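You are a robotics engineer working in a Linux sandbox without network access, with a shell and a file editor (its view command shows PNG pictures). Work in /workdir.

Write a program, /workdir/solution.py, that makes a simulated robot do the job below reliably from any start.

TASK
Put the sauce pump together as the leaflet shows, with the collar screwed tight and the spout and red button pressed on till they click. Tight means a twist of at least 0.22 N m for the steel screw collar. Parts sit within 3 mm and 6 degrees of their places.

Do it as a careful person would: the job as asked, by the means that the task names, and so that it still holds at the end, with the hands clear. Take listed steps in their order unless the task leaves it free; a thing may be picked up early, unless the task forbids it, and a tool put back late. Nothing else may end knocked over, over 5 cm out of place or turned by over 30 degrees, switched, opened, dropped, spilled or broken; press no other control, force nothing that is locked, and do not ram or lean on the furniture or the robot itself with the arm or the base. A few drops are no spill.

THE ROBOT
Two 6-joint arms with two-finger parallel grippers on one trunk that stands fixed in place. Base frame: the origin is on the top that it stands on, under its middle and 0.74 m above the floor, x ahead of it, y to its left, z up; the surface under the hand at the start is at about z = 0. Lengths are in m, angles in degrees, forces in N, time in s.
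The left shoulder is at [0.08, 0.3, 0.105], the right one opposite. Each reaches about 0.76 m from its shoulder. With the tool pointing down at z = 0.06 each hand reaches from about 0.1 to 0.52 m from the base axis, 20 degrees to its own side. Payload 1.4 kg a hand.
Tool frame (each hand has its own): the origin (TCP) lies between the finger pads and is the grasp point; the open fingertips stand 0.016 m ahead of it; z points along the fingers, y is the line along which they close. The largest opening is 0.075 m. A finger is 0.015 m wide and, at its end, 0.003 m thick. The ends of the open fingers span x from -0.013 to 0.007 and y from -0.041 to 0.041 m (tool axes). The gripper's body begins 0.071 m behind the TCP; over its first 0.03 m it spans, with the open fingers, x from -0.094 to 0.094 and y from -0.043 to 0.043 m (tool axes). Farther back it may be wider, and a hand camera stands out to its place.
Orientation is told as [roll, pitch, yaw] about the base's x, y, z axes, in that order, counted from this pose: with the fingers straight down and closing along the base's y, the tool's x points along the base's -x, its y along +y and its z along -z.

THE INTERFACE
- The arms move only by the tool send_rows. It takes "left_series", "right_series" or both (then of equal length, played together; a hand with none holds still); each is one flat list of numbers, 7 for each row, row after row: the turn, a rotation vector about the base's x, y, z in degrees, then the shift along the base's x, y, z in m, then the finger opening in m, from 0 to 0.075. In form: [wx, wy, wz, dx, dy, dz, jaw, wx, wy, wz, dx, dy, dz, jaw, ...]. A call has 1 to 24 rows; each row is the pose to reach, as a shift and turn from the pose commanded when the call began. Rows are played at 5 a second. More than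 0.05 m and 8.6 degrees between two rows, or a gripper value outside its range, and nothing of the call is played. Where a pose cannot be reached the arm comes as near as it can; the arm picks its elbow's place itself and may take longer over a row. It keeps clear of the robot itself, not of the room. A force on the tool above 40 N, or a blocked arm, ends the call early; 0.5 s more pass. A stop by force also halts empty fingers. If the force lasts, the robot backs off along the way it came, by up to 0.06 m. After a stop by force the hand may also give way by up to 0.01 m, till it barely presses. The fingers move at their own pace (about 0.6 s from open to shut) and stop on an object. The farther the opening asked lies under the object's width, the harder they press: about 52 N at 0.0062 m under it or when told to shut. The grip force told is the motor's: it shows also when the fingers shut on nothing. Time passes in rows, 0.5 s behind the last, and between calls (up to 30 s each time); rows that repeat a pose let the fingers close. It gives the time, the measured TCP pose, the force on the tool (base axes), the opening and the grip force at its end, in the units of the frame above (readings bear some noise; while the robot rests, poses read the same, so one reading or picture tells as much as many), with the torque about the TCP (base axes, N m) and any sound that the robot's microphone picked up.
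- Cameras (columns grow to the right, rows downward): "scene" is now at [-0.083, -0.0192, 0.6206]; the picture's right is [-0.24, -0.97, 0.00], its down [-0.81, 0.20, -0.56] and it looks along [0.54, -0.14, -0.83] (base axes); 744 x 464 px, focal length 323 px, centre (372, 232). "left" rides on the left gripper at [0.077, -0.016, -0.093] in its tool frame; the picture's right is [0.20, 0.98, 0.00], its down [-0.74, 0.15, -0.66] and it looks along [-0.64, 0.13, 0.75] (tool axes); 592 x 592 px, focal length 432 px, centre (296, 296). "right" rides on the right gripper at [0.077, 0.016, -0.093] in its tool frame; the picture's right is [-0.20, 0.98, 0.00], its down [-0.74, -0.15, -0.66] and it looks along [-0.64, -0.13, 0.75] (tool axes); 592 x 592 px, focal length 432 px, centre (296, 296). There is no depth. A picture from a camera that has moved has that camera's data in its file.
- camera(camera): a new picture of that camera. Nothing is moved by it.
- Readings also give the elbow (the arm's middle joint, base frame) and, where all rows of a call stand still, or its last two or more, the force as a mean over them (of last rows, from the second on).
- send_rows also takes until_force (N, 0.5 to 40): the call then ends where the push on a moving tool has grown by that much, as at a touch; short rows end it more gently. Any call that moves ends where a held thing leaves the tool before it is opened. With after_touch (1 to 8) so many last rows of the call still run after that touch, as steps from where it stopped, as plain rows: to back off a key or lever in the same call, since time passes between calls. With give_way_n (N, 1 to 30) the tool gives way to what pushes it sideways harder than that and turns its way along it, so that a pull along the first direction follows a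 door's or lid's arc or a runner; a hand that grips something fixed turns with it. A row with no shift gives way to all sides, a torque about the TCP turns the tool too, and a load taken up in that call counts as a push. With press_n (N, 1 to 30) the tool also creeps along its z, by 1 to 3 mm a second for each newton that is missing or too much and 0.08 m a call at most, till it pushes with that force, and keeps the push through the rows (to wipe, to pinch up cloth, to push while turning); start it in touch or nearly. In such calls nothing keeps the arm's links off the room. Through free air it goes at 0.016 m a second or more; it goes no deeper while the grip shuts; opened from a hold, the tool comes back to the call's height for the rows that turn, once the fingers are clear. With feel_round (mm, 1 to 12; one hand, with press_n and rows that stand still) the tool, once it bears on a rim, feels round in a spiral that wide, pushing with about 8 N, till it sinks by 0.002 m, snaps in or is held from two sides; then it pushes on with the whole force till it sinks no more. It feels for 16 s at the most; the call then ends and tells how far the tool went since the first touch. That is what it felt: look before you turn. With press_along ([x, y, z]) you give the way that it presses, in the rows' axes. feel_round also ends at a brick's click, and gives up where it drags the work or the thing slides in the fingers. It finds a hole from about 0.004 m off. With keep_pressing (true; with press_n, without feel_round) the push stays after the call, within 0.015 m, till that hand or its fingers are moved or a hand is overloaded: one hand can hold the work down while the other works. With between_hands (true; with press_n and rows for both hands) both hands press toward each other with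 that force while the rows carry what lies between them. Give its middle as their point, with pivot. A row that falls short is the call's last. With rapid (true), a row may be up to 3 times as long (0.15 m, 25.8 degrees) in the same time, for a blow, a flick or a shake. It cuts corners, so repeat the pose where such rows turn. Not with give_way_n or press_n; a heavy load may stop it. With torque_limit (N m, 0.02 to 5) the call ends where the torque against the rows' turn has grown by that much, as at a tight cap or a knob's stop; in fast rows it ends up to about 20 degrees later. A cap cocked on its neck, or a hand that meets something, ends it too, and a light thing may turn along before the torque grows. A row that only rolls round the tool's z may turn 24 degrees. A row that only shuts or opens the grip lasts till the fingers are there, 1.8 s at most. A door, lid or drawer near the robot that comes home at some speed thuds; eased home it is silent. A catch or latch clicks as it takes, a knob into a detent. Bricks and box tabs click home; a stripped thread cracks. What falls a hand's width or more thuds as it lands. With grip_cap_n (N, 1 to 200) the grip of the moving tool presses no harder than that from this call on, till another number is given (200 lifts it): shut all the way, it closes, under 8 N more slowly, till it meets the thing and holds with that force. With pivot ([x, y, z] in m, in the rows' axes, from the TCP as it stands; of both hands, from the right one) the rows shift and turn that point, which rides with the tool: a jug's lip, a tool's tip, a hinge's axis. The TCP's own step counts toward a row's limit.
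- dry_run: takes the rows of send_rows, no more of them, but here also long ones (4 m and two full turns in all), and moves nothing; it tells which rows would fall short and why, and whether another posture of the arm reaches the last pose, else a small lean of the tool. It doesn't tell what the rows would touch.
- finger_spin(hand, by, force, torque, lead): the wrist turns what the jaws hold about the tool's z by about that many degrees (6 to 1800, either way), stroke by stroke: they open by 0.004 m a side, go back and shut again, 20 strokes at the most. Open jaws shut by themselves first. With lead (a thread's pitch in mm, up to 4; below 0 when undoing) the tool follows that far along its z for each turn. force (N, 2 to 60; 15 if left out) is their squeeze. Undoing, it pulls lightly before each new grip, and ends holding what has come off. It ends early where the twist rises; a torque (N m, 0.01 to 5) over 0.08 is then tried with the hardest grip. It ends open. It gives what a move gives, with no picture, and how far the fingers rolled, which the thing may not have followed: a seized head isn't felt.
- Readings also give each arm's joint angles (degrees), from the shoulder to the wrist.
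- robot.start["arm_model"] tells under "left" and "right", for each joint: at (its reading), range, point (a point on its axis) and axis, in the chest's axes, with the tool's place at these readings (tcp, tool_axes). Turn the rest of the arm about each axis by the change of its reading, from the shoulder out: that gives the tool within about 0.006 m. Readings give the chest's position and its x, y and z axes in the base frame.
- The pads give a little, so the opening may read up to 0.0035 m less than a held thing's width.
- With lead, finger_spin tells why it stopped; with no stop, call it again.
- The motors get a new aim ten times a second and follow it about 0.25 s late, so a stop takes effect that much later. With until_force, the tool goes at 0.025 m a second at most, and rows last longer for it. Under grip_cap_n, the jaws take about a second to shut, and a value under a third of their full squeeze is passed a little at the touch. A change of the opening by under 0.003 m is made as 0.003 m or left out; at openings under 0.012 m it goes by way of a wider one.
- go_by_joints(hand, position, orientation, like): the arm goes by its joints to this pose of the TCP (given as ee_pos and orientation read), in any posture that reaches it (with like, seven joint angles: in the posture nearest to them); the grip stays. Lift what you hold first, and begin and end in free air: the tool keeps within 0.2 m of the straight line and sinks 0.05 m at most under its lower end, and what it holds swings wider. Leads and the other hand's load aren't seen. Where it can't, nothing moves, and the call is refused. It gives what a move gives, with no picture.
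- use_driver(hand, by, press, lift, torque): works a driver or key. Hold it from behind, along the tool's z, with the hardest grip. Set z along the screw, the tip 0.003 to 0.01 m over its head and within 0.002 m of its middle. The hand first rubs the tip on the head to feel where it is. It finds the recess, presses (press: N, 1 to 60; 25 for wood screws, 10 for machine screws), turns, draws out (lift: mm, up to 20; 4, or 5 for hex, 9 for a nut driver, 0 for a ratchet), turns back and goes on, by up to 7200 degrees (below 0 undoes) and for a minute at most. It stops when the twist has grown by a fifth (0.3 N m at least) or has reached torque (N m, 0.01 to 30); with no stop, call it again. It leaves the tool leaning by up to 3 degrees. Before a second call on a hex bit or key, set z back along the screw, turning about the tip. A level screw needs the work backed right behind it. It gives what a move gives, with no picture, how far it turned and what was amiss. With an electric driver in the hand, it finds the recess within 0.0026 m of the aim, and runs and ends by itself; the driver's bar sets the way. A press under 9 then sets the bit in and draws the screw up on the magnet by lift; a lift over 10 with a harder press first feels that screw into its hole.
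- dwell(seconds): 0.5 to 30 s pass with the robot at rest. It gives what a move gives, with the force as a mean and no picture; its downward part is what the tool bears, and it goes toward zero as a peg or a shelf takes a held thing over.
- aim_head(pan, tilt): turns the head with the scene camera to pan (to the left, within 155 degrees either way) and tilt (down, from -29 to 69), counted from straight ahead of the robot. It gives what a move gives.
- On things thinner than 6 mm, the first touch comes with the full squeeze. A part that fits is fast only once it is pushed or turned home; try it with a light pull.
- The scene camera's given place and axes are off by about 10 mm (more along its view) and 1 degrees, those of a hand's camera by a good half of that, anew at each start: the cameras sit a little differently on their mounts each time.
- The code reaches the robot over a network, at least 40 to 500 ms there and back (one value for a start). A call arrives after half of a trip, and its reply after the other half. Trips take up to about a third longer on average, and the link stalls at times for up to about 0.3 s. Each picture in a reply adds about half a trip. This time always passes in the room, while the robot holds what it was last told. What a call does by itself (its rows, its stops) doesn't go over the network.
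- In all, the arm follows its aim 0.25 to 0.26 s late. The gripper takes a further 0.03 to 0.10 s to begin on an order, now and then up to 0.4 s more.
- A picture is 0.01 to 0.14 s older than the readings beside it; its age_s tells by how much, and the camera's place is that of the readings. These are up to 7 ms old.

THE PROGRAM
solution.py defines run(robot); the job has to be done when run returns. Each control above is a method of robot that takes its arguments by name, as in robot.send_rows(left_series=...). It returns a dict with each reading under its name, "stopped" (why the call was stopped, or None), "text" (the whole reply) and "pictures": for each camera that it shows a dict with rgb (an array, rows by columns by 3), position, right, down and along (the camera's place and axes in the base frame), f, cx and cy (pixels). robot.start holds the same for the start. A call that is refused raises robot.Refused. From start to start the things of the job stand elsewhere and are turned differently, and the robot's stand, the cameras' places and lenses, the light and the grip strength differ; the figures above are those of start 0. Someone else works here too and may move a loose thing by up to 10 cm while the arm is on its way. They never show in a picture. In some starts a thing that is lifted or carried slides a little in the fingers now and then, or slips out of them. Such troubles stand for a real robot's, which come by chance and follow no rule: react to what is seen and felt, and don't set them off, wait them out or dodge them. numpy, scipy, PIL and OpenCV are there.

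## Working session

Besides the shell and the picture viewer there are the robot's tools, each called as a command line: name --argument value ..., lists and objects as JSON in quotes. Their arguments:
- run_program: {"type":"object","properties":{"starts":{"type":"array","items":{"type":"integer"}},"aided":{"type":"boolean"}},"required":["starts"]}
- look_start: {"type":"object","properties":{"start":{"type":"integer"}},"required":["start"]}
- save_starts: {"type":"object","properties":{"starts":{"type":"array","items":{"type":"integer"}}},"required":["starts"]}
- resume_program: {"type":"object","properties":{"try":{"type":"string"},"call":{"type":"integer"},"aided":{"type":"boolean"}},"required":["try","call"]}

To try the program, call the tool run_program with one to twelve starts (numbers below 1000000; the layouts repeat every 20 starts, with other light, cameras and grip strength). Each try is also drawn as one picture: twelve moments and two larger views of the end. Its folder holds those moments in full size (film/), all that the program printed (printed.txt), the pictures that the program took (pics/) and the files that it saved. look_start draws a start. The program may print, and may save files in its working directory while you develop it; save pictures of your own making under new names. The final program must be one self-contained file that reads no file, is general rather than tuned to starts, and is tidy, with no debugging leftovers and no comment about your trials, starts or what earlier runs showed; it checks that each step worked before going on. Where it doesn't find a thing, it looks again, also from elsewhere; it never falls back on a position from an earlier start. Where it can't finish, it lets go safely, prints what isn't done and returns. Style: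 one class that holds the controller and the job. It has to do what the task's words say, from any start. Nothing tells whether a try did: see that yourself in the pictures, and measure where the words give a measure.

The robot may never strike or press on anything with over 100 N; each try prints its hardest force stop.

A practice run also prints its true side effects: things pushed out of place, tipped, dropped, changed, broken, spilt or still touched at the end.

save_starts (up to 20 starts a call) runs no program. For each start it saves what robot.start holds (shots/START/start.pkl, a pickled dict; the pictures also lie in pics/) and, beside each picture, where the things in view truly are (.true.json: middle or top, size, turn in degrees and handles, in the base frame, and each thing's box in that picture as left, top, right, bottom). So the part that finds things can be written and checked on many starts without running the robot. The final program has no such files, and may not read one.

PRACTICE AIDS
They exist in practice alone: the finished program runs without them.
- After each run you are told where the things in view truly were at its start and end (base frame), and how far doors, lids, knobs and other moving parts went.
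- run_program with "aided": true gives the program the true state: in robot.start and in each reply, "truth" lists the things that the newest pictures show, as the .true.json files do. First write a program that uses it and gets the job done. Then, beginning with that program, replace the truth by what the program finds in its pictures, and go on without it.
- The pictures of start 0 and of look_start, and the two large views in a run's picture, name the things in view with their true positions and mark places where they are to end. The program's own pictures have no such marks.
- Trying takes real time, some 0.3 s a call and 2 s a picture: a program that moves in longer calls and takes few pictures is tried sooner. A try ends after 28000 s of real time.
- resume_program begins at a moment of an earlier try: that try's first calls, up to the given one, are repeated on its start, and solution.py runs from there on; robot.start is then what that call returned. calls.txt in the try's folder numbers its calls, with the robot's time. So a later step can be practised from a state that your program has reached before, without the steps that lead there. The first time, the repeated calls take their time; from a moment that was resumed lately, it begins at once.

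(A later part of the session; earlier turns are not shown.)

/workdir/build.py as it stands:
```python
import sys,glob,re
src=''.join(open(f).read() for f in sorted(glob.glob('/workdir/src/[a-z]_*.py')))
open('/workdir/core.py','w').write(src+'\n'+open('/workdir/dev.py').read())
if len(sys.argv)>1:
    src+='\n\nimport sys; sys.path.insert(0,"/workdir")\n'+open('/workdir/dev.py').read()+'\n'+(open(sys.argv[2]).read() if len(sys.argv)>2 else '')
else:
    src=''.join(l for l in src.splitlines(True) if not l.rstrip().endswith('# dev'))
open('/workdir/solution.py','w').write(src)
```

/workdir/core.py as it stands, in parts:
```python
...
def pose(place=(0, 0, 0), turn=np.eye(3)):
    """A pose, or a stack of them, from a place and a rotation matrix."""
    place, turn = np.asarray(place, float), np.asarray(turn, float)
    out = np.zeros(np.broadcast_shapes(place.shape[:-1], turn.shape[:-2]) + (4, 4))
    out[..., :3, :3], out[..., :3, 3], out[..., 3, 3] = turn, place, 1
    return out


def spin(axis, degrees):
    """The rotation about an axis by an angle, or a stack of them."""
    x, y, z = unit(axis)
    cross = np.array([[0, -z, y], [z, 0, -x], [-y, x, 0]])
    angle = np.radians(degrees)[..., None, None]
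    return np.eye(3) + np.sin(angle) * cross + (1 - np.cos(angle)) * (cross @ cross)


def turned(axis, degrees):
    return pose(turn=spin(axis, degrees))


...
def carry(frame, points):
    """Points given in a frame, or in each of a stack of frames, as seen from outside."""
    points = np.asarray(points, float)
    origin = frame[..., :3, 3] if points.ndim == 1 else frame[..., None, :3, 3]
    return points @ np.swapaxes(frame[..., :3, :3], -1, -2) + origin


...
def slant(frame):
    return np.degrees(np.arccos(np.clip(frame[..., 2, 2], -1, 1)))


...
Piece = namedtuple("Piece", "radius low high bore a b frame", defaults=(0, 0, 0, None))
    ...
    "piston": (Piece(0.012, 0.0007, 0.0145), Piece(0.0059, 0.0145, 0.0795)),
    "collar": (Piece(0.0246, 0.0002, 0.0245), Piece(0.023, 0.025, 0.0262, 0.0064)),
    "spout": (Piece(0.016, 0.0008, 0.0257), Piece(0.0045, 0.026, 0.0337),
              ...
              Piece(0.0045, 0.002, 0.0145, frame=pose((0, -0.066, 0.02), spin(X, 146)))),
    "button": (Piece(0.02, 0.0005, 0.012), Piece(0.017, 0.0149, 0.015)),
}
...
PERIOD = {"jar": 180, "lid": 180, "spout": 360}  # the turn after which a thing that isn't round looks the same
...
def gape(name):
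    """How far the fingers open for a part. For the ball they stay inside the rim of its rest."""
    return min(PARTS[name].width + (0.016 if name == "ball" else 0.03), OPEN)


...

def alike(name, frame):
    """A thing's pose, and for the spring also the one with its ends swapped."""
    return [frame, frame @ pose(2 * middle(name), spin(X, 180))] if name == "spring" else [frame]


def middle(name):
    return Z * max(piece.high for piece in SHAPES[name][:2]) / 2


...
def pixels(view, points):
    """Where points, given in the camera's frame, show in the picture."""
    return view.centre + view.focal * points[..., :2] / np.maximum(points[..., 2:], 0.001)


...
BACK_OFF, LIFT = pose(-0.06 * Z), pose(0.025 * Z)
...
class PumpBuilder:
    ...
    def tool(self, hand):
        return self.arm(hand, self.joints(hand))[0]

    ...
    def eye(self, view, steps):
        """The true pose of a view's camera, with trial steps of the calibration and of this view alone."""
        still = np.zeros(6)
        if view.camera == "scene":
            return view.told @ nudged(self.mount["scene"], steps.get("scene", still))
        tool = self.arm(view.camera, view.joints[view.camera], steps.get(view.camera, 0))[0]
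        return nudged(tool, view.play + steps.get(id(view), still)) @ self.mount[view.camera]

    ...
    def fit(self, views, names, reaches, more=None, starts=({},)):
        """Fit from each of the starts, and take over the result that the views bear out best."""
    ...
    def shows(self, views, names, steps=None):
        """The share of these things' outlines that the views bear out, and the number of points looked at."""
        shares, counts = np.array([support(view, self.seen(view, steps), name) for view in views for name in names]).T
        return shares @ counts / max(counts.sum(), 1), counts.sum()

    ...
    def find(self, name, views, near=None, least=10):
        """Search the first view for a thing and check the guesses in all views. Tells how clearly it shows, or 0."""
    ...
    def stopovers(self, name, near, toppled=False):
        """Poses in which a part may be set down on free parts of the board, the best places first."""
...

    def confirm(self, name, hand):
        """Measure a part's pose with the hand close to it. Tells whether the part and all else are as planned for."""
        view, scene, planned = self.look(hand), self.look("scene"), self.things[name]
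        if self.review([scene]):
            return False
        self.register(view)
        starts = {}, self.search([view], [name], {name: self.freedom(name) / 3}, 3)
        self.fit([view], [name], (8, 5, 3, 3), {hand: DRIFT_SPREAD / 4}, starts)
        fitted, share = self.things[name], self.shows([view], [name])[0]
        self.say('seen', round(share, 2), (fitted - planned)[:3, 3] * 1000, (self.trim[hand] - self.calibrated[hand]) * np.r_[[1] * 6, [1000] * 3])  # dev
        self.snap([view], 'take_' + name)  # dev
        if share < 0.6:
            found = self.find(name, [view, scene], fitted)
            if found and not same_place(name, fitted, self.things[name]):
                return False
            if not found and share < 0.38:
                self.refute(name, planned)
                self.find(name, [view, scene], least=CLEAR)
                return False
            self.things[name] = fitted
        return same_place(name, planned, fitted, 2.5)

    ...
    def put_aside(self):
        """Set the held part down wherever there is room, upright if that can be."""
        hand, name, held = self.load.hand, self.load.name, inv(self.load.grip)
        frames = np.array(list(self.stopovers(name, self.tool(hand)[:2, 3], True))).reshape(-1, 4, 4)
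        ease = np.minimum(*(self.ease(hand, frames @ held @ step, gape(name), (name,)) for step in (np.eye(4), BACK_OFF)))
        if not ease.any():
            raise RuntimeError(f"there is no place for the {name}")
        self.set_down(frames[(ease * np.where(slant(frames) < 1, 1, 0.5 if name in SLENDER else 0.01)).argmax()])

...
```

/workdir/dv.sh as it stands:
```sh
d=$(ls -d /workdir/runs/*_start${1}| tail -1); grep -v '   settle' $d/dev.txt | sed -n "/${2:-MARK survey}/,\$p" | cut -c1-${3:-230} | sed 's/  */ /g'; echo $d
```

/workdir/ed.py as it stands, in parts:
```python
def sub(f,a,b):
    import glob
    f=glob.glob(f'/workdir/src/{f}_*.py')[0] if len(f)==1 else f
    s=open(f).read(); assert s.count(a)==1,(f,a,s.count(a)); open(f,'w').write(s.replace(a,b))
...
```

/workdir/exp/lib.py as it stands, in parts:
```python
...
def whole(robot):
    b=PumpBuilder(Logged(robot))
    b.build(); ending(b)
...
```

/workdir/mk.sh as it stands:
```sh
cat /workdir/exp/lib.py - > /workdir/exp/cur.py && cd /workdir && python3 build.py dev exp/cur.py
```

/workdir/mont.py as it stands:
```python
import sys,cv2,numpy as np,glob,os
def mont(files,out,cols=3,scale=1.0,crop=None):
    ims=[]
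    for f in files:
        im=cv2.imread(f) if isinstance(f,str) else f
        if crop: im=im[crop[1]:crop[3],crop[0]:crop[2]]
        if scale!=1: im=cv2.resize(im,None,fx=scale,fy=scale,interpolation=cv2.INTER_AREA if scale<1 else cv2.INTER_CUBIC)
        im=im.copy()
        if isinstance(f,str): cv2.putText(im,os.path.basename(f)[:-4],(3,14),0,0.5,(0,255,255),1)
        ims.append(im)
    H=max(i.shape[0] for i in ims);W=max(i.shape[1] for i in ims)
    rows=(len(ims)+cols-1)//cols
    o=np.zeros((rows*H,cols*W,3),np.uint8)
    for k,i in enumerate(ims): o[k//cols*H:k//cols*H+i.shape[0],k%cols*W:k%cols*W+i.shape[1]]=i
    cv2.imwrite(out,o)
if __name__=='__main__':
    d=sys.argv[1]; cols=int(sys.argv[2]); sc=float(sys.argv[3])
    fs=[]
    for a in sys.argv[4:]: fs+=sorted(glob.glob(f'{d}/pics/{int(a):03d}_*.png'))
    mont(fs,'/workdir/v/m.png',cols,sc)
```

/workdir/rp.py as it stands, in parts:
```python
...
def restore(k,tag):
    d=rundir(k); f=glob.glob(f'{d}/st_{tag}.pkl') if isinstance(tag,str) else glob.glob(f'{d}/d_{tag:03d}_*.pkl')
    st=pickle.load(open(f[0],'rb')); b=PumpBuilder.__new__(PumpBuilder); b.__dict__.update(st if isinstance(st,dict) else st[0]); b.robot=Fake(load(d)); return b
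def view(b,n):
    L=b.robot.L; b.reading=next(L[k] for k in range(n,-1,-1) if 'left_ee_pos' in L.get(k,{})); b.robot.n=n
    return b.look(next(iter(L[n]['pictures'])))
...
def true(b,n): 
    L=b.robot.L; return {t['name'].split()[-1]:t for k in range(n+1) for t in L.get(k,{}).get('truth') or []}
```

```bash
cd /workdir && cat rp.py && cat ed.py && cat dev.py src/dev.py 2>/dev/null | head -80; sh dv.sh 130 'MARK jar' 150 | grep -A2 'take collar' | cut -c1-120;  sh dv.sh 122 'MARK jar' 150 | grep -A1 'take collar' | cut -c1-120; ls runs/040_start130 runs/040_start122
```

```text
from core import *; import core; from devlog import load, rgb; import pickle, glob
from mont import mont
draw=core._draw
class Fake:
    def __init__(s,L): s.L={n:r for n,nm,kw,r in L}; s.start=L[0][3]; s.n=0
    def camera(s,camera): return {'pictures':{camera:rgb(s.L[s.n]['pictures'][camera])}}
def rundir(k): return sorted(glob.glob(f'/workdir/runs/*_start{k}'))[-1] if isinstance(k,int) else '/workdir/runs/'+k
def restore(k,tag):
    d=rundir(k); f=glob.glob(f'{d}/st_{tag}.pkl') if isinstance(tag,str) else glob.glob(f'{d}/d_{tag:03d}_*.pkl')
    st=pickle.load(open(f[0],'rb')); b=PumpBuilder.__new__(PumpBuilder); b.__dict__.update(st if isinstance(st,dict) else st[0]); b.robot=Fake(load(d)); return b
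def view(b,n):
    L=b.robot.L; b.reading=next(L[k] for k in range(n,-1,-1) if 'left_ee_pos' in L.get(k,{})); b.robot.n=n
    return b.look(next(iter(L[n]['pictures'])))
def cams(b): return [(n,next(iter(r['pictures']))) for n,r in b.robot.L.items() if r['pictures'] and n]
def true(b,n): 
    L=b.robot.L; return {t['name'].split()[-1]:t for k in range(n+1) for t in L.get(k,{}).get('truth') or []}
def sub(f,a,b):
    import glob
    f=glob.glob(f'/workdir/src/{f}_*.py')[0] if len(f)==1 else f
    s=open(f).read(); assert s.count(a)==1,(f,a,s.count(a)); open(f,'w').write(s.replace(a,b))
def meth(f,name,new):
    """replace a method or function"""
    import glob,re
    f=glob.glob(f'/workdir/src/{f}_*.py')[0] if len(f)==1 else f
    s=open(f).read(); m=re.search(r'^( *)def '+name+r'\(',s,re.M); ind=m.group(1)
    e=re.search(r'\n\n+(?='+(ind+r'\S|\S' if ind else r'\S')+')',s[m.start():]); end=m.start()+e.start() if e else len(s.rstrip('\n'))
    open(f,'w').write(s[:m.start()]+new.strip('\n')+s[end:] if new else s[:m.start()]+s[end:].lstrip('\n'))
from devlog import Logged
import pickle, os, time, resource
_T0=time.time()
np.set_printoptions(suppress=True,precision=1,linewidth=200,legacy='1.25')
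def _say(self,*a):
    if isinstance(self.robot,Logged):
        with open('dev.txt','a') as f: print(f"[{self.robot.n} {self.reading['t']:.0f}s]",*a,*([f"wall {time.time()-_T0:.0f} cpu {time.process_time():.0f} mem {resource.getrusage(0).ru_maxrss//1024}"] if a[0] in('MARK','END') else []),file=f)
    elif os.environ.get('SAY'): print(*a)
def _state(self): return {k:v for k,v in self.__dict__.items() if k not in('robot','reading','views','note')}
def _mark(self,tag):
    if isinstance(self.robot,Logged):
        pickle.dump(_state(self),open(f'st_{tag}.pkl','wb')); self.say('MARK',tag)
def _draw(b,view,names=None,sc=2,steps=None,cover=False):
    im=view.rgb[:,:,::-1].astype(np.uint8).copy()
    if cover: im[view.cover<5]=im[view.cover<5]//2+np.uint8([60,0,0])
    im=cv2.resize(im,None,fx=sc,fy=sc,interpolation=cv2.INTER_CUBIC); seen=b.seen(view,steps)
    for n in names or seen:
        for u in traced(view,seen,n)[1]: cv2.circle(im,tuple(np.round(((u+.5)*sc-.5)*16).astype(int)),int(16*.45*max(1,sc/2)),(255,0,255),-1,cv2.LINE_AA,4)
    return im
def _snap(self,views,tag,names=None):
    if isinstance(self.robot,Logged):
        cv2.imwrite(f'd_{self.robot.n:03d}_{tag}.jpg',np.hstack([cv2.resize(_draw(self,v,names,sc=1),(592,592)) if v.camera=='scene' else _draw(self,v,names,sc=1) for v in views]))
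        pickle.dump((_state(self),[{k:w for k,w in v.__dict__.items() if k not in('rgb','layers','cover')} for v in views]),open(f'd_{self.robot.n:03d}_{tag}.pkl','wb'))
def _resume(robot,path,n):
    b=PumpBuilder.__new__(PumpBuilder); st=pickle.load(open(path,'rb')); b.__dict__.update(st if isinstance(st,dict) else st[0]); b.robot=Logged(robot); b.__dict__.setdefault('heading',dict.fromkeys(SIDE,np.zeros(6))); b.reading=robot.start; b.robot.n=n; return b
def _tell(self,hand,tag=''):
    r=self.reading; rest=' '.join(dict.fromkeys(l for l in r['text'].split('\n') if not l.startswith(('left_','right_','t:','chest','head','left joints','right joints'))))
    self.say(tag,'tcp',self.tool(hand)[:3,3]*1000,'F',np.array(r.get(hand+'_mean force',r[hand+'_contact_force'])),'T',np.array(r[hand+'_wrist_torque'])*100,'w %.1f g %.0f'%(r[hand+'_width']*1000,r[hand+'_grasp_force']),'|',rest[:300])
PumpBuilder.say=_say; PumpBuilder.mark=_mark; PumpBuilder.snap=_snap; PumpBuilder.tell=_tell
import fcntl, ctypes, gc
_survey=PumpBuilder.survey
def _trim(): gc.collect(); ctypes.CDLL('libc.so.6').malloc_trim(0)
def _locked(self):
    if not isinstance(self.robot,Logged): return _survey(self)
    f=open(f'/tmp/survey{os.getpid()%997%3}.lock','w'); fcntl.flock(f,fcntl.LOCK_EX)
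    try: _survey(self)
    finally: _trim(); f.close()
PumpBuilder.survey=_locked
_mark0=PumpBuilder.mark
PumpBuilder.mark=lambda self,tag:(_trim(),_mark0(self,tag))
[96 155s] take collar right 0.92 lean 40 [ 27.2 -25.9]
[99 159s] seen 0.81 [-0.6 0.3 0. ] [-0. -0.2 -0.1 -0.2 0.1 0. 1.6 0.2 -0.8]
[102 165s] shut tcp [ 371.1 -234.5 31.7] F [-0.3 -0.1 0.1] T [2. 0. 2.] w 48.1 g 50 | stops so far: 1, the hardest at 40
--
[114 186s] take collar right 0.95 lean 35 False
[117 195s] seen 0.79 [ 0.3 -0.3 0. ] [ 0.1 -0.3 -0.1 -0.2 0.1 0.1 1.1 0. -1.8]
[120 201s] shut tcp [ 249.5 -302.9 31.4] F [ 0.1 -0.2 0.7] T [-1. 3. 1.] w 47.7 g 50 | stops so far: 1, the hardest at 4
[78 152s] take collar right 0.92 lean 30 [ 42.4 -16.6]
[81 159s] seen 0.79 [-0.4 0.3 0. ] [-0.4 -0.1 -0.2 -0.2 -0.2 0.3 0.8 -2.1 1.1]
--
[132 272s] take collar left 0.67 lean 50 False
[136 285s] find collar scene 9 [157.3 341.8 24.6]
--
[181 407s] take collar right 0.46 lean 95 [ 39.4 -20.6]
[184 415s] seen 0.74 [0.1 0.4 0. ] [-0.3 -0.3 -0.3 -0.5 0.4 0.3 -0.6 -1.6 -2.2]
--
[196 436s] take collar right 0.95 lean 40 False
[199 444s] seen 0.68 [0. 1.9 0. ] [ 0. -0.2 -0.1 -0.3 0.1 0.1 -0.5 -2. -0.9]
runs/040_start122:
calls.txt
d_026_survey.jpg
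d_026_survey.pkl
d_045_take_button.jpg
d_045_take_button.pkl
d_062_take_button.jpg
d_062_take_button.pkl
d_065_take_button.jpg
d_065_take_button.pkl
d_136_take_collar.jpg
d_136_take_collar.pkl
d_184_take_collar.jpg
d_184_take_collar.pkl
d_199_take_collar.jpg
d_199_take_collar.pkl
d_231_take_spout.jpg
d_231_take_spout.pkl
d_246_take_spout.jpg
d_246_take_spout.pkl
d_261_end.jpg
d_261_end.pkl
dev.txt
film
film.png
log.pkl
pics
printed.txt
solution.py
st_jar.pkl
st_survey.pkl
st_toppled_button.pkl
st_toppled_collar.pkl
st_toppled_spout.pkl

runs/040_start130:
calls.txt
d_026_survey.jpg
d_026_survey.pkl
d_043_take_button.jpg
d_043_take_button.pkl
d_117_take_collar.jpg
d_117_take_collar.pkl
d_148_take_spout.jpg
d_148_take_spout.pkl
d_164_take_spout.jpg
d_164_take_spout.pkl
d_177_end.jpg
d_177_end.pkl
dev.txt
film
film.png
log.pkl
pics
printed.txt
solution.py
st_jar.pkl
st_survey.pkl
st_toppled_button.pkl
st_toppled_collar.pkl
st_toppled_spout.pkl
```

```bash
cd /workdir && export OMP_NUM_THREADS=1 OPENBLAS_NUM_THREADS=1 && python3 build.py >/dev/null; cat > t1.py <<'E'
from rp import *
ims=[]
for k,n,nm in (('040_start130',99,'collar'),('040_start130',117,'collar'),('040_start122',184,'collar'),('040_start122',199,'collar'),('040_start122',45,'button'),('040_start122',65,'button')):
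    try: b=restore(k,n)
    except IndexError: b=restore(k,117); 
    v=view(b,n-1)
    fr=b.things[nm] if n!=99 else pose((0.375,-0.235,0.012))
    c=pixels(v,carry(inv(b.eye(v,{}))@fr,middle(nm))).astype(int)
    im=np.pad(v.rgb[:,:,::-1].astype(np.uint8),((100,100),(100,100),(0,0)))[c[1]:c[1]+200,c[0]:c[0]+200]
    ims.append(cv2.resize(im,None,fx=2,fy=2,interpolation=cv2.INTER_CUBIC))
cv2.imwrite('v/m.png',np.vstack([np.hstack(ims[:3]),np.hstack(ims[3:])]))
E
python3 t1.py; grep -h 'slipped' runs/03[0-9]_*/dev.txt | sed 's/.*TROUBLE//' | awk '{print $1}' | sort | uniq -c; ls -d runs/03[0-9]_* | wc -l
```

```text
      1 ball
      1 barrel
      6 collar
      6 lid
      2 piston
      2 spout
      3 spring
49
```

View /workdir/v/m.png

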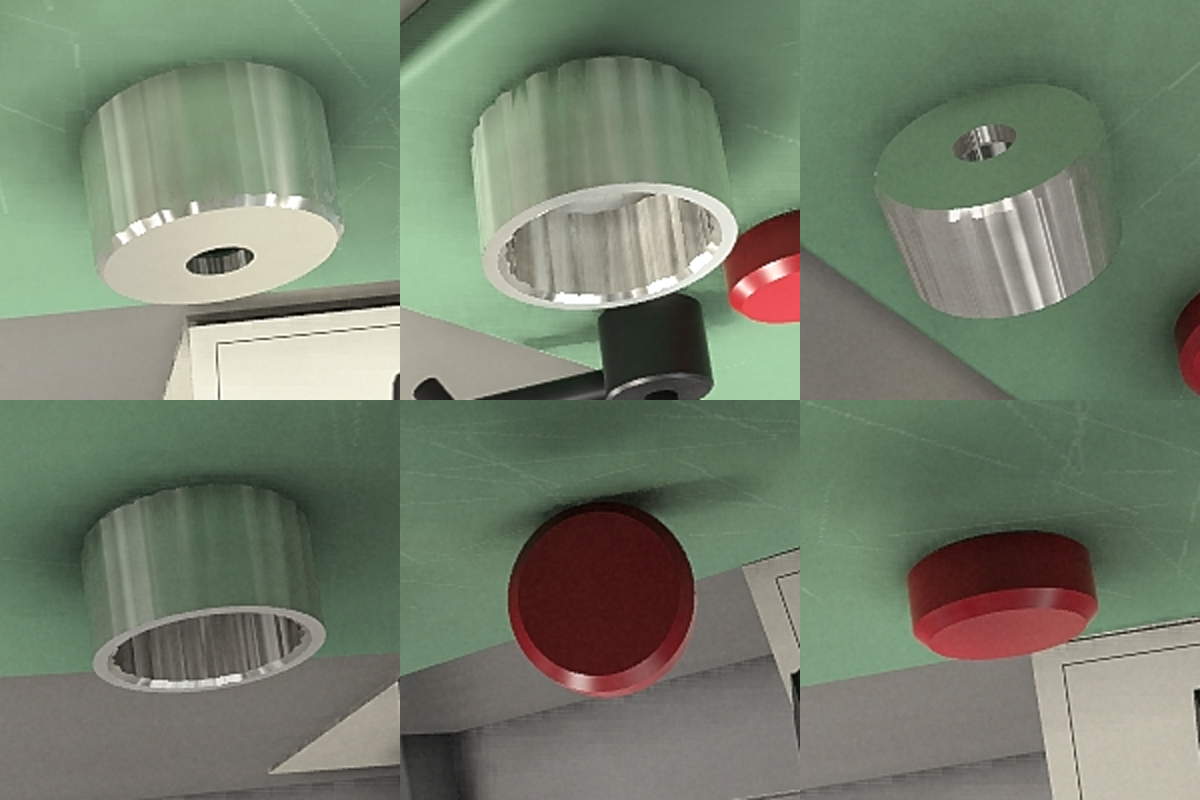

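```bash
cd /workdir && export OMP_NUM_THREADS=1 OPENBLAS_NUM_THREADS=1 && python3 - <<'E'
from ed import *
sub('a','''"collar": (Piece(0.0246, 0.0002, 0.0245), Piece(0.023, 0.025, 0.0262, 0.0064)),''','''"collar": (Piece(0.0246, 0.0002, 0.0245), Piece(0.023, 0.025, 0.0262, 0.0064), Piece(0.0213, 0.0002, 0.0003)),''')
sub('a','''"button": (Piece(0.02, 0.0005, 0.012), Piece(0.017, 0.0149, 0.015)),''','''"button": (Piece(0.02, 0.0005, 0.012), Piece(0.017, 0.0149, 0.015), Piece(0.005, 0.0005, 0.0006)),''')
E
python3 build.py >/dev/null; cat > t1.py <<'E'
from rp import *
import sys
cases=[('040_start130',117,'collar'),('040_start122',184,'collar'),('040_start122',199,'collar'),('040_start122',45,'button'),('040_start122',65,'button')]
for nm in ('collar','button'):
    for f in sorted(glob.glob(f'runs/03[78]_*/d_*_take_{nm}.pkl'))[:12]: cases.append((f.split('/')[1],int(f.split('/')[2][2:5]),nm))
for k,n,nm in cases:
    b=restore(k,n); v=view(b,n-1); sc=view(b,n); fr=b.things[nm]; t=true(b,n)[nm]; out=[]
    for g in (fr, fr@pose(2*middle(nm),spin(X,180))):
        b.things[nm]=g; b.fit([v],[nm],(8,5,3,3)); s,c=b.shows([v],[nm]); out.append((round(slant(b.things[nm])),round(s,2),int(c),round(c*(s-.35))))
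    b.failures=1; b.find(nm,[v,sc],fr)
    print(k,n,nm,'true tilt',t['tilt'],out,'find',nm in b.things and round(slant(b.things[nm])),nm in b.things and round(b.things[nm][:3,2]@fr[:3,2],1))
E
python3 t1.py
```

```text
040_start130 117 collar true tilt 180 [(0, 0.79, 206, 91), (180, 0.93, 284, 165)] find 180 -1.0
040_start122 184 collar true tilt 90 [(90, 0.67, 201, 65), (90, 0.71, 208, 74)] find 90 1.0
040_start122 199 collar true tilt 180 [(0, 0.68, 202, 67), (180, 0.87, 202, 105)] find 180 -1.0
040_start122 45 button true tilt 90 [(90, 0.94, 147, 87), (90, 0.84, 106, 52)] find 90 1.0
040_start122 65 button true tilt 0 [(0, 0.93, 114, 66), (180, 0.45, 131, 13)] find 0 1.0
037_start100 243 collar true tilt 0 [(0, 0.75, 279, 112), (180, 0.48, 286, 38)] find 0 1.0
037_start101 189 collar true tilt 0 [(0, 0.78, 222, 96), (180, 0.49, 276, 39)] find 0 1.0
037_start101 204 collar true tilt 0 [(0, 0.79, 209, 91), (180, 0.56, 284, 59)] find 0 1.0
037_start103 172 collar true tilt 0 [(0, 0.05, 208, -62), (180, 0.06, 286, -82)] find False False
037_start103 175 collar true tilt 0 [(0, 0.11, 206, -50), (180, 0.11, 285, -68)] find False False
037_start103 178 collar true tilt 0 [(0, 0.79, 209, 92), (180, 0.62, 285, 77)] find 0 1.0
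037_start104 262 collar true tilt 0 [(0, 0.82, 206, 97), (180, 0.59, 285, 69)] find 0 1.0
037_start106 158 collar true tilt 22 [(22, 0.84, 204, 100), (159, 0.78, 287, 123)] find 22 1.0
037_start108 210 collar true tilt 0 [(0, 0.78, 288, 124), (180, 0.61, 285, 74)] find 0 1.0
037_start116 166 collar true tilt 0 [(0, 0.83, 293, 140), (180, 0.6, 284, 72)] find 0 1.0
037_start117 206 collar true tilt 0 [(0, 0.77, 290, 122), (180, 0.57, 283, 63)] find 0 1.0
037_start119 244 collar true tilt 0 [(0, 0.81, 290, 133), (180, 0.63, 284, 80)] find 0 1.0
037_start100 452 button true tilt 32 [(31, 0.93, 173, 101), (150, 0.73, 185, 70)] find 32 1.0
037_start101 425 button true tilt 0 [(0, 0.94, 121, 71), (180, 0.75, 187, 75)] find 0 1.0
037_start103 383 button true tilt 0 [(0, 0.92, 120, 68), (180, 0.71, 187, 67)] find 0 1.0
037_start104 474 button true tilt 0 [(0, 0.98, 118, 74), (180, 0.62, 190, 52)] find 0 1.0
037_start106 371 button true tilt 0 [(0, 0.96, 121, 74), (180, 0.65, 127, 38)] find 0 1.0
037_start108 420 button true tilt 0 [(0, 0.92, 112, 64), (180, 0.45, 194, 20)] find 0 1.0
037_start116 412 button true tilt 31 [(31, 0.87, 122, 64), (151, 0.8, 184, 83)] find 31 1.0
037_start117 413 button true tilt 0 [(0, 0.94, 147, 87), (180, 0.84, 161, 79)] find 0 1.0
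037_start117 426 button true tilt 0 [(0, 0.89, 122, 66), (180, 0.64, 127, 37)] find 0 1.0
037_start119 455 button true tilt 0 [(0, 0.97, 176, 109), (180, 0.69, 185, 62)] find 0 1.0
038_start102 382 button true tilt 0 [(0, 0.92, 116, 66), (180, 0.53, 129, 23)] find 0 1.0
038_start105 389 button true tilt 0 [(0, 0.93, 172, 101), (180, 0.56, 189, 39)] find 0 1.0
```

```bash
cd /workdir && export OMP_NUM_THREADS=1 OPENBLAS_NUM_THREADS=1 && python3 - <<'E'
from ed import *
sub('f','''        fitted, share = self.things[name], self.shows([view], [name])[0]
''','''        if self.failures and name in ("collar", "button"):
            self.turn_over(name, view)
        fitted, share = self.things[name], self.shows([view], [name])[0]
''')
sub('f','''    def confirm(self, name, hand):''','''    def turn_over(self, name, view):
        """Swap the ends of a round part's pose if a close view bears that out better."""
        frame, share = self.things[name], self.shows([view], [name])[0]
        self.things[name] = end_over_end(name, frame)
        self.fit([view], [name], (8, 5, 3, 3))
        if self.shows([view], [name])[0] < share + 0.02:
            self.things[name] = frame

    def confirm(self, name, hand):''')
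sub('a','''def alike(name, frame):
    """A thing's pose, and for the spring also the one with its ends swapped."""
    return [frame, frame @ pose(2 * middle(name), spin(X, 180))] if name == "spring" else [frame]
''','''def end_over_end(name, frame):
    return frame @ pose(2 * middle(name), spin(X, 180))


def alike(name, frame):
    """A thing's pose, and for the spring also the one with its ends swapped."""
    return [frame, end_over_end(name, frame)] if name == "spring" else [frame]
''')
sub('h','''        frames = np.array(list(self.stopovers(name, self.tool(hand)[:2, 3], True))).reshape(-1, 4, 4)
        ease = np.minimum(*(self.ease(hand, frames @ held @ step, gape(name), (name,)) for step in (np.eye(4), BACK_OFF)))
''','''        frames = np.array(list(self.stopovers(name, self.tool(hand)[:2, 3], True))).reshape(-1, 1, 4, 4)
        frames = (frames @ turned(Z, np.arange(0, 360, PERIOD.get(name, 30)))).reshape(-1, 4, 4)
        tools = pose(0.004 * Z) @ frames @ held
        ease = np.minimum(*(self.ease(hand, step, gape(name), (name,)) for step in (tools, tools @ BACK_OFF)))
''')
E
python3 build.py >/dev/null; cat > t1.py <<'E'
from rp import *
import time
for k in ('040_start130','040_start120'):
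    b=restore(k,'toppled_button'); L=b.robot.L
    n=47 if k.endswith('130') else 34
    b=restore(k,43 if k.endswith('130') else 30); b.reading=L[n-1]
    t=true(b,n-2)['button']
    g=inv(b.tool('right'))@b.things.pop('button'); b.reading=L[n]
    b.load=SimpleNamespace(hand='right',name='button',width=.0385,grip=g)
    b.set_down=lambda f: print(k,f[:3,3],slant(f))
    t0=time.time()
    try: b.put_aside()
    except RuntimeError as e: print(k,e)
    print(time.time()-t0)
E
python3 t1.py; sh mk.sh <<'E'
def run(robot): whole(robot)
E
```

```text
040_start130 [ 0.4 -0.1  0. ] 0.0
0.1827986240386963
040_start120 [ 0.3 -0.3  0. ] 0.0
0.15813827514648438
```

run_program --starts '[140,141,142,143,144,145,146,147,148,149]' --aided true

```text
start 140: the program ran to its end; ended at 775 s after 388 calls; force stops 0; side effects: none; picture: runs/041_start140/film.png
truly, at the start (base frame, m): steel pump jar middle [0.308, -0.114, 0.068], turned -90.0 degrees; black pump lid middle [0.354, 0.025, 0.029], turned 87.0 degrees; white pump barrel middle [0.454, 0.253, 0.065], turned -28.0 degrees; steel valve ball middle [0.262, 0.036, 0.03], turned -90.0 degrees; steel spring middle [0.496, 0.176, 0.011], turned -80.0 degrees; blue piston middle [0.483, -0.309, 0.04], turned -179.0 degrees; steel screw collar middle [0.315, -0.211, 0.025], turned 91.0 degrees; red push button middle [0.201, -0.178, 0.016], turned 123.0 degrees; green prep board middle [0.338, -0.114, 0.006], turned -90.0 degrees; sauce pump leaflet middle [0.618, -0.1, 0.133], turned -92.0 degrees; ball rest middle [0.262, 0.036, 0.018], turned -90.0 degrees
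truly, at the end (base frame, m): steel pump jar middle [0.308, -0.114, 0.068], turned -90.0 degrees; black pump lid middle [0.308, -0.114, 0.133], turned 88.0 degrees; blue piston middle [0.309, -0.114, 0.17], turned -147.0 degrees; steel screw collar middle [0.308, -0.114, 0.15], turned 38.0 degrees; black pump spout middle [0.278, -0.112, 0.213], turned -93.0 degrees; red push button middle [0.309, -0.114, 0.23], turned 30.0 degrees; green prep board middle [0.338, -0.114, 0.006], turned -90.0 degrees; ball rest middle [0.262, 0.036, 0.017], turned -90.0 degrees; sauce pump leaflet middle [0.618, -0.1, 0.133], turned -92.0 degrees
The pump is put together.

start 141: the program ran to its end; ended at 831 s after 418 calls; force stops 0; side effects: none; picture: runs/041_start141/film.png
truly, at the start (base frame, m): steel pump jar middle [0.141, -0.074, 0.066], turned 9.0 degrees; black pump lid middle [0.35, 0.06, 0.029], turned -72.0 degrees; white pump barrel middle [0.301, 0.225, 0.065], turned -32.0 degrees; steel valve ball middle [0.212, 0.032, 0.03], turned -90.0 degrees; steel spring middle [0.213, 0.099, 0.04], turned -5.0 degrees; blue piston middle [0.394, -0.072, 0.052], turned -177.0 degrees; steel screw collar middle [0.163, -0.252, 0.025], turned -90.0 degrees; black pump spout middle [0.187, -0.37, 0.029], turned 128.0 degrees; red push button middle [0.411, -0.353, 0.02], turned -112.0 degrees; green prep board middle [0.288, -0.118, 0.006], turned -90.0 degrees; sauce pump leaflet middle [0.566, -0.081, 0.133], turned -88.0 degrees; ball rest middle [0.212, 0.032, 0.018], turned -90.0 degrees
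truly, at the end (base frame, m): steel pump jar middle [0.259, -0.061, 0.068], turned -10.0 degrees; black pump lid middle [0.259, -0.061, 0.133], turned -12.0 degrees; blue piston middle [0.259, -0.061, 0.17], turned 139.0 degrees; steel screw collar middle [0.259, -0.061, 0.15], turned -54.0 degrees; black pump spout middle [0.253, -0.091, 0.213], turned -11.0 degrees; red push button middle [0.259, -0.061, 0.23], turned -53.0 degrees; green prep board middle [0.288, -0.118, 0.006], turned -90.0 degrees; sauce pump leaflet middle [0.566, -0.081, 0.133], turned -88.0 degrees; ball rest middle [0.212, 0.032, 0.018], turned -90.0 degrees
The pump is put together.

start 142: the program ran to its end; ended at 687 s after 394 calls; force stops 0; side effects: none; picture: runs/041_start142/film.png
truly, at the start (base frame, m): steel pump jar middle [0.284, 0.116, 0.068], turned -153.0 degrees; black pump lid middle [0.415, 0.298, 0.029], turned 88.0 degrees; white pump barrel middle [0.323, 0.252, 0.065], turned -106.0 degrees; steel valve ball middle [0.267, 0.256, 0.03], turned -90.0 degrees; steel spring middle [0.426, 0.459, 0.04], turned 127.0 degrees; blue piston middle [0.427, 0.097, 0.052], turned -20.0 degrees; steel screw collar middle [0.371, -0.197, 0.025], turned 61.0 degrees; black pump spout middle [0.286, -0.16, 0.029], turned 165.0 degrees; red push button middle [0.467, -0.18, 0.02], turned -108.0 degrees; ball rest middle [0.267, 0.256, 0.018], turned -90.0 degrees; green prep board middle [0.342, 0.106, 0.006], turned -90.0 degrees; sauce pump leaflet middle [0.608, 0.101, 0.133], turned -94.0 degrees
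truly, at the end (base frame, m): steel pump jar middle [0.281, 0.117, 0.068], turned -158.0 degrees; black pump lid middle [0.282, 0.117, 0.133], turned 22.0 degrees; white pump barrel middle [0.282, 0.116, 0.105], turned -155.0 degrees; blue piston middle [0.281, 0.116, 0.17], turned 4.0 degrees; steel screw collar middle [0.282, 0.117, 0.15], turned 100.0 degrees; black pump spout middle [0.269, 0.145, 0.213], turned -157.0 degrees; red push button middle [0.281, 0.116, 0.23], turned -44.0 degrees; ball rest middle [0.267, 0.256, 0.017], turned -90.0 degrees; green prep board middle [0.342, 0.106, 0.006], turned -90.0 degrees; sauce pump leaflet middle [0.608, 0.101, 0.133], turned -94.0 degrees
The pump is put together.

start 143: the program ran to its end; ended at 818 s after 410 calls; force stops 0; side effects: none; picture: runs/041_start143/film.png
truly, at the start (base frame, m): steel pump jar middle [0.138, -0.02, 0.066], turned -33.0 degrees; black pump lid middle [0.363, 0.108, 0.029], turned -109.0 degrees; white pump barrel middle [0.209, 0.194, 0.065], turned 92.0 degrees; steel valve ball middle [0.212, 0.1, 0.03], turned -90.0 degrees; steel spring middle [0.409, 0.244, 0.04], turned -105.0 degrees; blue piston middle [0.336, -0.117, 0.052], turned -175.0 degrees; steel screw collar middle [0.373, -0.292, 0.025], turned -151.0 degrees; black pump spout middle [0.189, -0.309, 0.029], turned 106.0 degrees; red push button middle [0.218, -0.151, 0.02], turned -112.0 degrees; sauce pump leaflet middle [0.565, -0.121, 0.133], turned -88.0 degrees; ball rest middle [0.212, 0.1, 0.018], turned -90.0 degrees; green prep board middle [0.287, -0.049, 0.006], turned -90.0 degrees
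truly, at the end (base frame, m): steel pump jar middle [0.266, -0.021, 0.068], turned -3.0 degrees; black pump lid middle [0.266, -0.021, 0.133], turned 176.0 degrees; blue piston middle [0.265, -0.02, 0.17], turned -177.0 degrees; steel screw collar middle [0.266, -0.021, 0.15], turned -107.0 degrees; black pump spout middle [0.264, -0.051, 0.213], turned -2.0 degrees; red push button middle [0.265, -0.02, 0.23], turned -133.0 degrees; ball rest middle [0.212, 0.1, 0.018], turned -90.0 degrees; sauce pump leaflet middle [0.565, -0.121, 0.133], turned -88.0 degrees; green prep board middle [0.287, -0.049, 0.006], turned -90.0 degrees
The pump is put together.

start 144: the program ran to its end; ended at 880 s after 434 calls; force stops 0; side effects: none; picture: runs/041_start144/film.png
truly, at the start (base frame, m): steel pump jar middle [0.257, -0.053, 0.068], turned 20.0 degrees; black pump lid middle [0.436, 0.195, 0.029], turned 179.0 degrees; white pump barrel middle [0.156, 0.151, 0.017], turned -80.0 degrees; steel valve ball middle [0.265, 0.14, 0.03], turned -90.0 degrees; steel spring middle [0.342, 0.216, 0.04], turned -125.0 degrees; blue piston middle [0.34, 0.107, 0.052], turned -114.0 degrees; steel screw collar middle [0.453, -0.27, 0.025], turned 143.0 degrees; black pump spout middle [0.263, -0.268, 0.029], turned 83.0 degrees; red push button middle [0.224, -0.21, 0.02], turned 86.0 degrees; ball rest middle [0.265, 0.14, 0.018], turned -90.0 degrees; green prep board middle [0.34, -0.01, 0.006], turned -90.0 degrees; sauce pump leaflet middle [0.616, -0.003, 0.133], turned -89.0 degrees
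truly, at the end (base frame, m): steel pump jar middle [0.258, -0.049, 0.068], turned 15.0 degrees; black pump lid middle [0.259, -0.049, 0.133], turned -166.0 degrees; blue piston middle [0.259, -0.049, 0.17], turned -150.0 degrees; steel screw collar middle [0.259, -0.049, 0.15], turned 175.0 degrees; black pump spout middle [0.266, -0.079, 0.213], turned 14.0 degrees; red push button middle [0.259, -0.049, 0.23], turned 161.0 degrees; ball rest middle [0.265, 0.14, 0.017], turned -90.0 degrees
The pump is put together.

start 145: the program ran to its end; ended at 953 s after 452 calls; force stops 0; side effects: none; picture: runs/041_start145/film.png
truly, at the start (base frame, m): steel pump jar middle [0.221, 0.039, 0.068], turned -96.0 degrees; black pump lid middle [0.406, 0.172, 0.029], turned -164.0 degrees; white pump barrel middle [0.366, 0.373, 0.065], turned -64.0 degrees; steel valve ball middle [0.259, 0.154, 0.03], turned -88.0 degrees; steel spring middle [0.426, 0.357, 0.04], turned 96.0 degrees; blue piston middle [0.51, -0.152, 0.034], turned 26.0 degrees; steel screw collar middle [0.366, -0.238, 0.025], turned 167.0 degrees; black pump spout middle [0.236, -0.255, 0.029], turned 116.0 degrees; red push button middle [0.227, -0.113, 0.02], turned 99.0 degrees; ball rest middle [0.259, 0.154, 0.018], turned -88.0 degrees; green prep board middle [0.338, 0.006, 0.006], turned -88.0 degrees; sauce pump leaflet middle [0.611, -0.045, 0.133], turned -90.0 degrees
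truly, at the end (base frame, m): steel pump jar middle [0.284, 0.056, 0.068], turned -12.0 degrees; black pump lid middle [0.284, 0.056, 0.133], turned 166.0 degrees; blue piston middle [0.284, 0.056, 0.17], turned 76.0 degrees; steel screw collar middle [0.284, 0.056, 0.15], turned -160.0 degrees; black pump spout middle [0.277, 0.026, 0.213], turned -15.0 degrees; red push button middle [0.284, 0.056, 0.23], turned 133.0 degrees; ball rest middle [0.259, 0.154, 0.018], turned -88.0 degrees
The pump is put together.

start 146: the program ran to its end; ended at 812 s after 457 calls; force stops 0; side effects: none; picture: runs/041_start146/film.png
truly, at the start (base frame, m): steel pump jar middle [0.381, -0.236, 0.068], turned -178.0 degrees; black pump lid middle [0.335, 0.155, 0.029], turned -90.0 degrees; white pump barrel middle [0.395, 0.325, 0.065], turned -24.0 degrees; steel valve ball middle [0.215, 0.14, 0.03], turned -90.0 degrees; steel spring middle [0.32, 0.367, 0.04], turned -167.0 degrees; blue piston middle [0.389, -0.009, 0.052], turned -79.0 degrees; steel screw collar middle [0.148, -0.045, 0.021], turned 92.0 degrees; black pump spout middle [0.281, -0.368, 0.029], turned 5.0 degrees; red push button middle [0.215, 0.193, 0.02], turned 179.0 degrees; ball rest middle [0.215, 0.14, 0.018], turned -90.0 degrees; sauce pump leaflet middle [0.56, -0.01, 0.133], turned -90.0 degrees; green prep board middle [0.29, -0.01, 0.006], turned -90.0 degrees
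truly, at the end (base frame, m): steel pump jar middle [0.325, -0.099, 0.068], turned 143.0 degrees; black pump lid middle [0.325, -0.099, 0.133], turned 141.0 degrees; blue piston middle [0.325, -0.099, 0.17], turned -67.0 degrees; steel screw collar middle [0.325, -0.099, 0.15], turned 164.0 degrees; black pump spout middle [0.343, -0.075, 0.213], turned 142.0 degrees; red push button middle [0.325, -0.099, 0.23], turned -149.0 degrees; ball rest middle [0.216, 0.14, 0.017], turned -90.0 degrees; green prep board middle [0.29, -0.01, 0.006], turned -90.0 degrees
The pump is put together.

start 147: the program ran to its end; ended at 980 s after 573 calls; force stops 0; side effects: none; picture: runs/041_start147/film.png
truly, at the start (base frame, m): steel pump jar middle [0.179, -0.092, 0.068], turned -175.0 degrees; black pump lid middle [0.358, 0.046, 0.029], turned -84.0 degrees; white pump barrel middle [0.328, 0.166, 0.065], turned -55.0 degrees; steel valve ball middle [0.215, 0.04, 0.03], turned -90.0 degrees; steel spring middle [0.458, 0.155, 0.011], turned -90.0 degrees; blue piston middle [0.46, -0.069, 0.031], turned -128.0 degrees; steel screw collar middle [0.303, -0.437, 0.025], turned 20.0 degrees; red push button middle [0.152, -0.214, 0.016], turned 140.0 degrees; green prep board middle [0.29, -0.11, 0.006], turned -90.0 degrees; sauce pump leaflet middle [0.567, -0.1, 0.133], turned -93.0 degrees; ball rest middle [0.215, 0.04, 0.018], turned -90.0 degrees
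truly, at the end (base frame, m): steel pump jar middle [0.286, -0.11, 0.068], turned 115.0 degrees; black pump lid middle [0.286, -0.11, 0.133], turned -67.0 degrees; blue piston middle [0.286, -0.11, 0.17], turned -150.0 degrees; steel screw collar middle [0.286, -0.11, 0.15], turned 40.0 degrees; black pump spout middle [0.315, -0.099, 0.213], turned 111.0 degrees; red push button middle [0.286, -0.11, 0.23], turned 144.0 degrees; green prep board middle [0.29, -0.11, 0.006], turned -90.0 degrees; sauce pump leaflet middle [0.567, -0.1, 0.133], turned -93.0 degrees; ball rest middle [0.216, 0.04, 0.018], turned -90.0 degrees
The pump is put together.

start 148: the program ran to its end; ended at 819 s after 440 calls; force stops 0; side effects: none; picture: runs/041_start148/film.png
truly, at the start (base frame, m): steel pump jar middle [0.144, -0.034, 0.066], turned 46.0 degrees; black pump lid middle [0.335, 0.105, 0.029], turned -90.0 degrees; white pump barrel middle [0.178, 0.179, 0.065], turned -28.0 degrees; steel valve ball middle [0.215, 0.09, 0.03], turned -90.0 degrees; steel spring middle [0.281, 0.316, 0.04], turned -54.0 degrees; blue piston middle [0.328, -0.214, 0.052], turned -95.0 degrees; steel screw collar middle [0.398, -0.324, 0.025], turned 144.0 degrees; black pump spout middle [0.292, -0.39, 0.029], turned 56.0 degrees; red push button middle [0.278, -0.023, 0.02], turned 29.0 degrees; green prep board middle [0.29, -0.06, 0.006], turned -90.0 degrees; ball rest middle [0.215, 0.09, 0.018], turned -90.0 degrees; sauce pump leaflet middle [0.546, 0.023, 0.133], turned -86.0 degrees
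truly, at the end (base frame, m): steel pump jar middle [0.345, -0.114, 0.068], turned -3.0 degrees; black pump lid middle [0.346, -0.114, 0.133], turned 175.0 degrees; blue piston middle [0.345, -0.114, 0.17], turned -119.0 degrees; steel screw collar middle [0.346, -0.114, 0.15], turned 157.0 degrees; black pump spout middle [0.343, -0.145, 0.213], turned -5.0 degrees; red push button middle [0.345, -0.114, 0.23], turned 64.0 degrees; ball rest middle [0.216, 0.089, 0.017], turned -90.0 degrees; green prep board middle [0.29, -0.06, 0.006], turned -90.0 degrees; sauce pump leaflet middle [0.546, 0.023, 0.133], turned -86.0 degrees
The pump is put together.

start 149: the program ran to its end; ended at 821 s after 459 calls; force stops 0; side effects: none; picture: runs/041_start149/film.png
truly, at the start (base frame, m): steel pump jar middle [0.279, -0.129, 0.068], turned -155.0 degrees; black pump lid middle [0.401, 0.158, 0.029], turned 158.0 degrees; white pump barrel middle [0.452, 0.285, 0.065], turned 146.0 degrees; steel valve ball middle [0.265, 0.14, 0.03], turned -90.0 degrees; steel spring middle [0.177, 0.192, 0.011], turned 87.0 degrees; blue piston middle [0.465, 0.058, 0.052], turned -103.0 degrees; steel screw collar middle [0.196, 0.008, 0.021], turned 141.0 degrees; black pump spout middle [0.231, -0.341, 0.029], turned -11.0 degrees; red push button middle [0.345, -0.282, 0.02], turned 166.0 degrees; ball rest middle [0.265, 0.14, 0.018], turned -90.0 degrees; green prep board middle [0.34, -0.01, 0.006], turned -90.0 degrees; sauce pump leaflet middle [0.604, -0.022, 0.133], turned -92.0 degrees
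truly, at the end (base frame, m): steel pump jar middle [0.278, -0.127, 0.068], turned -157.0 degrees; black pump lid middle [0.278, -0.127, 0.133], turned 21.0 degrees; blue piston middle [0.279, -0.127, 0.17], turned -170.0 degrees; steel screw collar middle [0.278, -0.127, 0.15], turned 158.0 degrees; black pump spout middle [0.266, -0.099, 0.213], turned -156.0 degrees; red push button middle [0.279, -0.127, 0.23], turned -159.0 degrees; ball rest middle [0.265, 0.141, 0.017], turned -90.0 degrees; green prep board middle [0.34, -0.01, 0.006], turned -90.0 degrees
The pump is put together.
```

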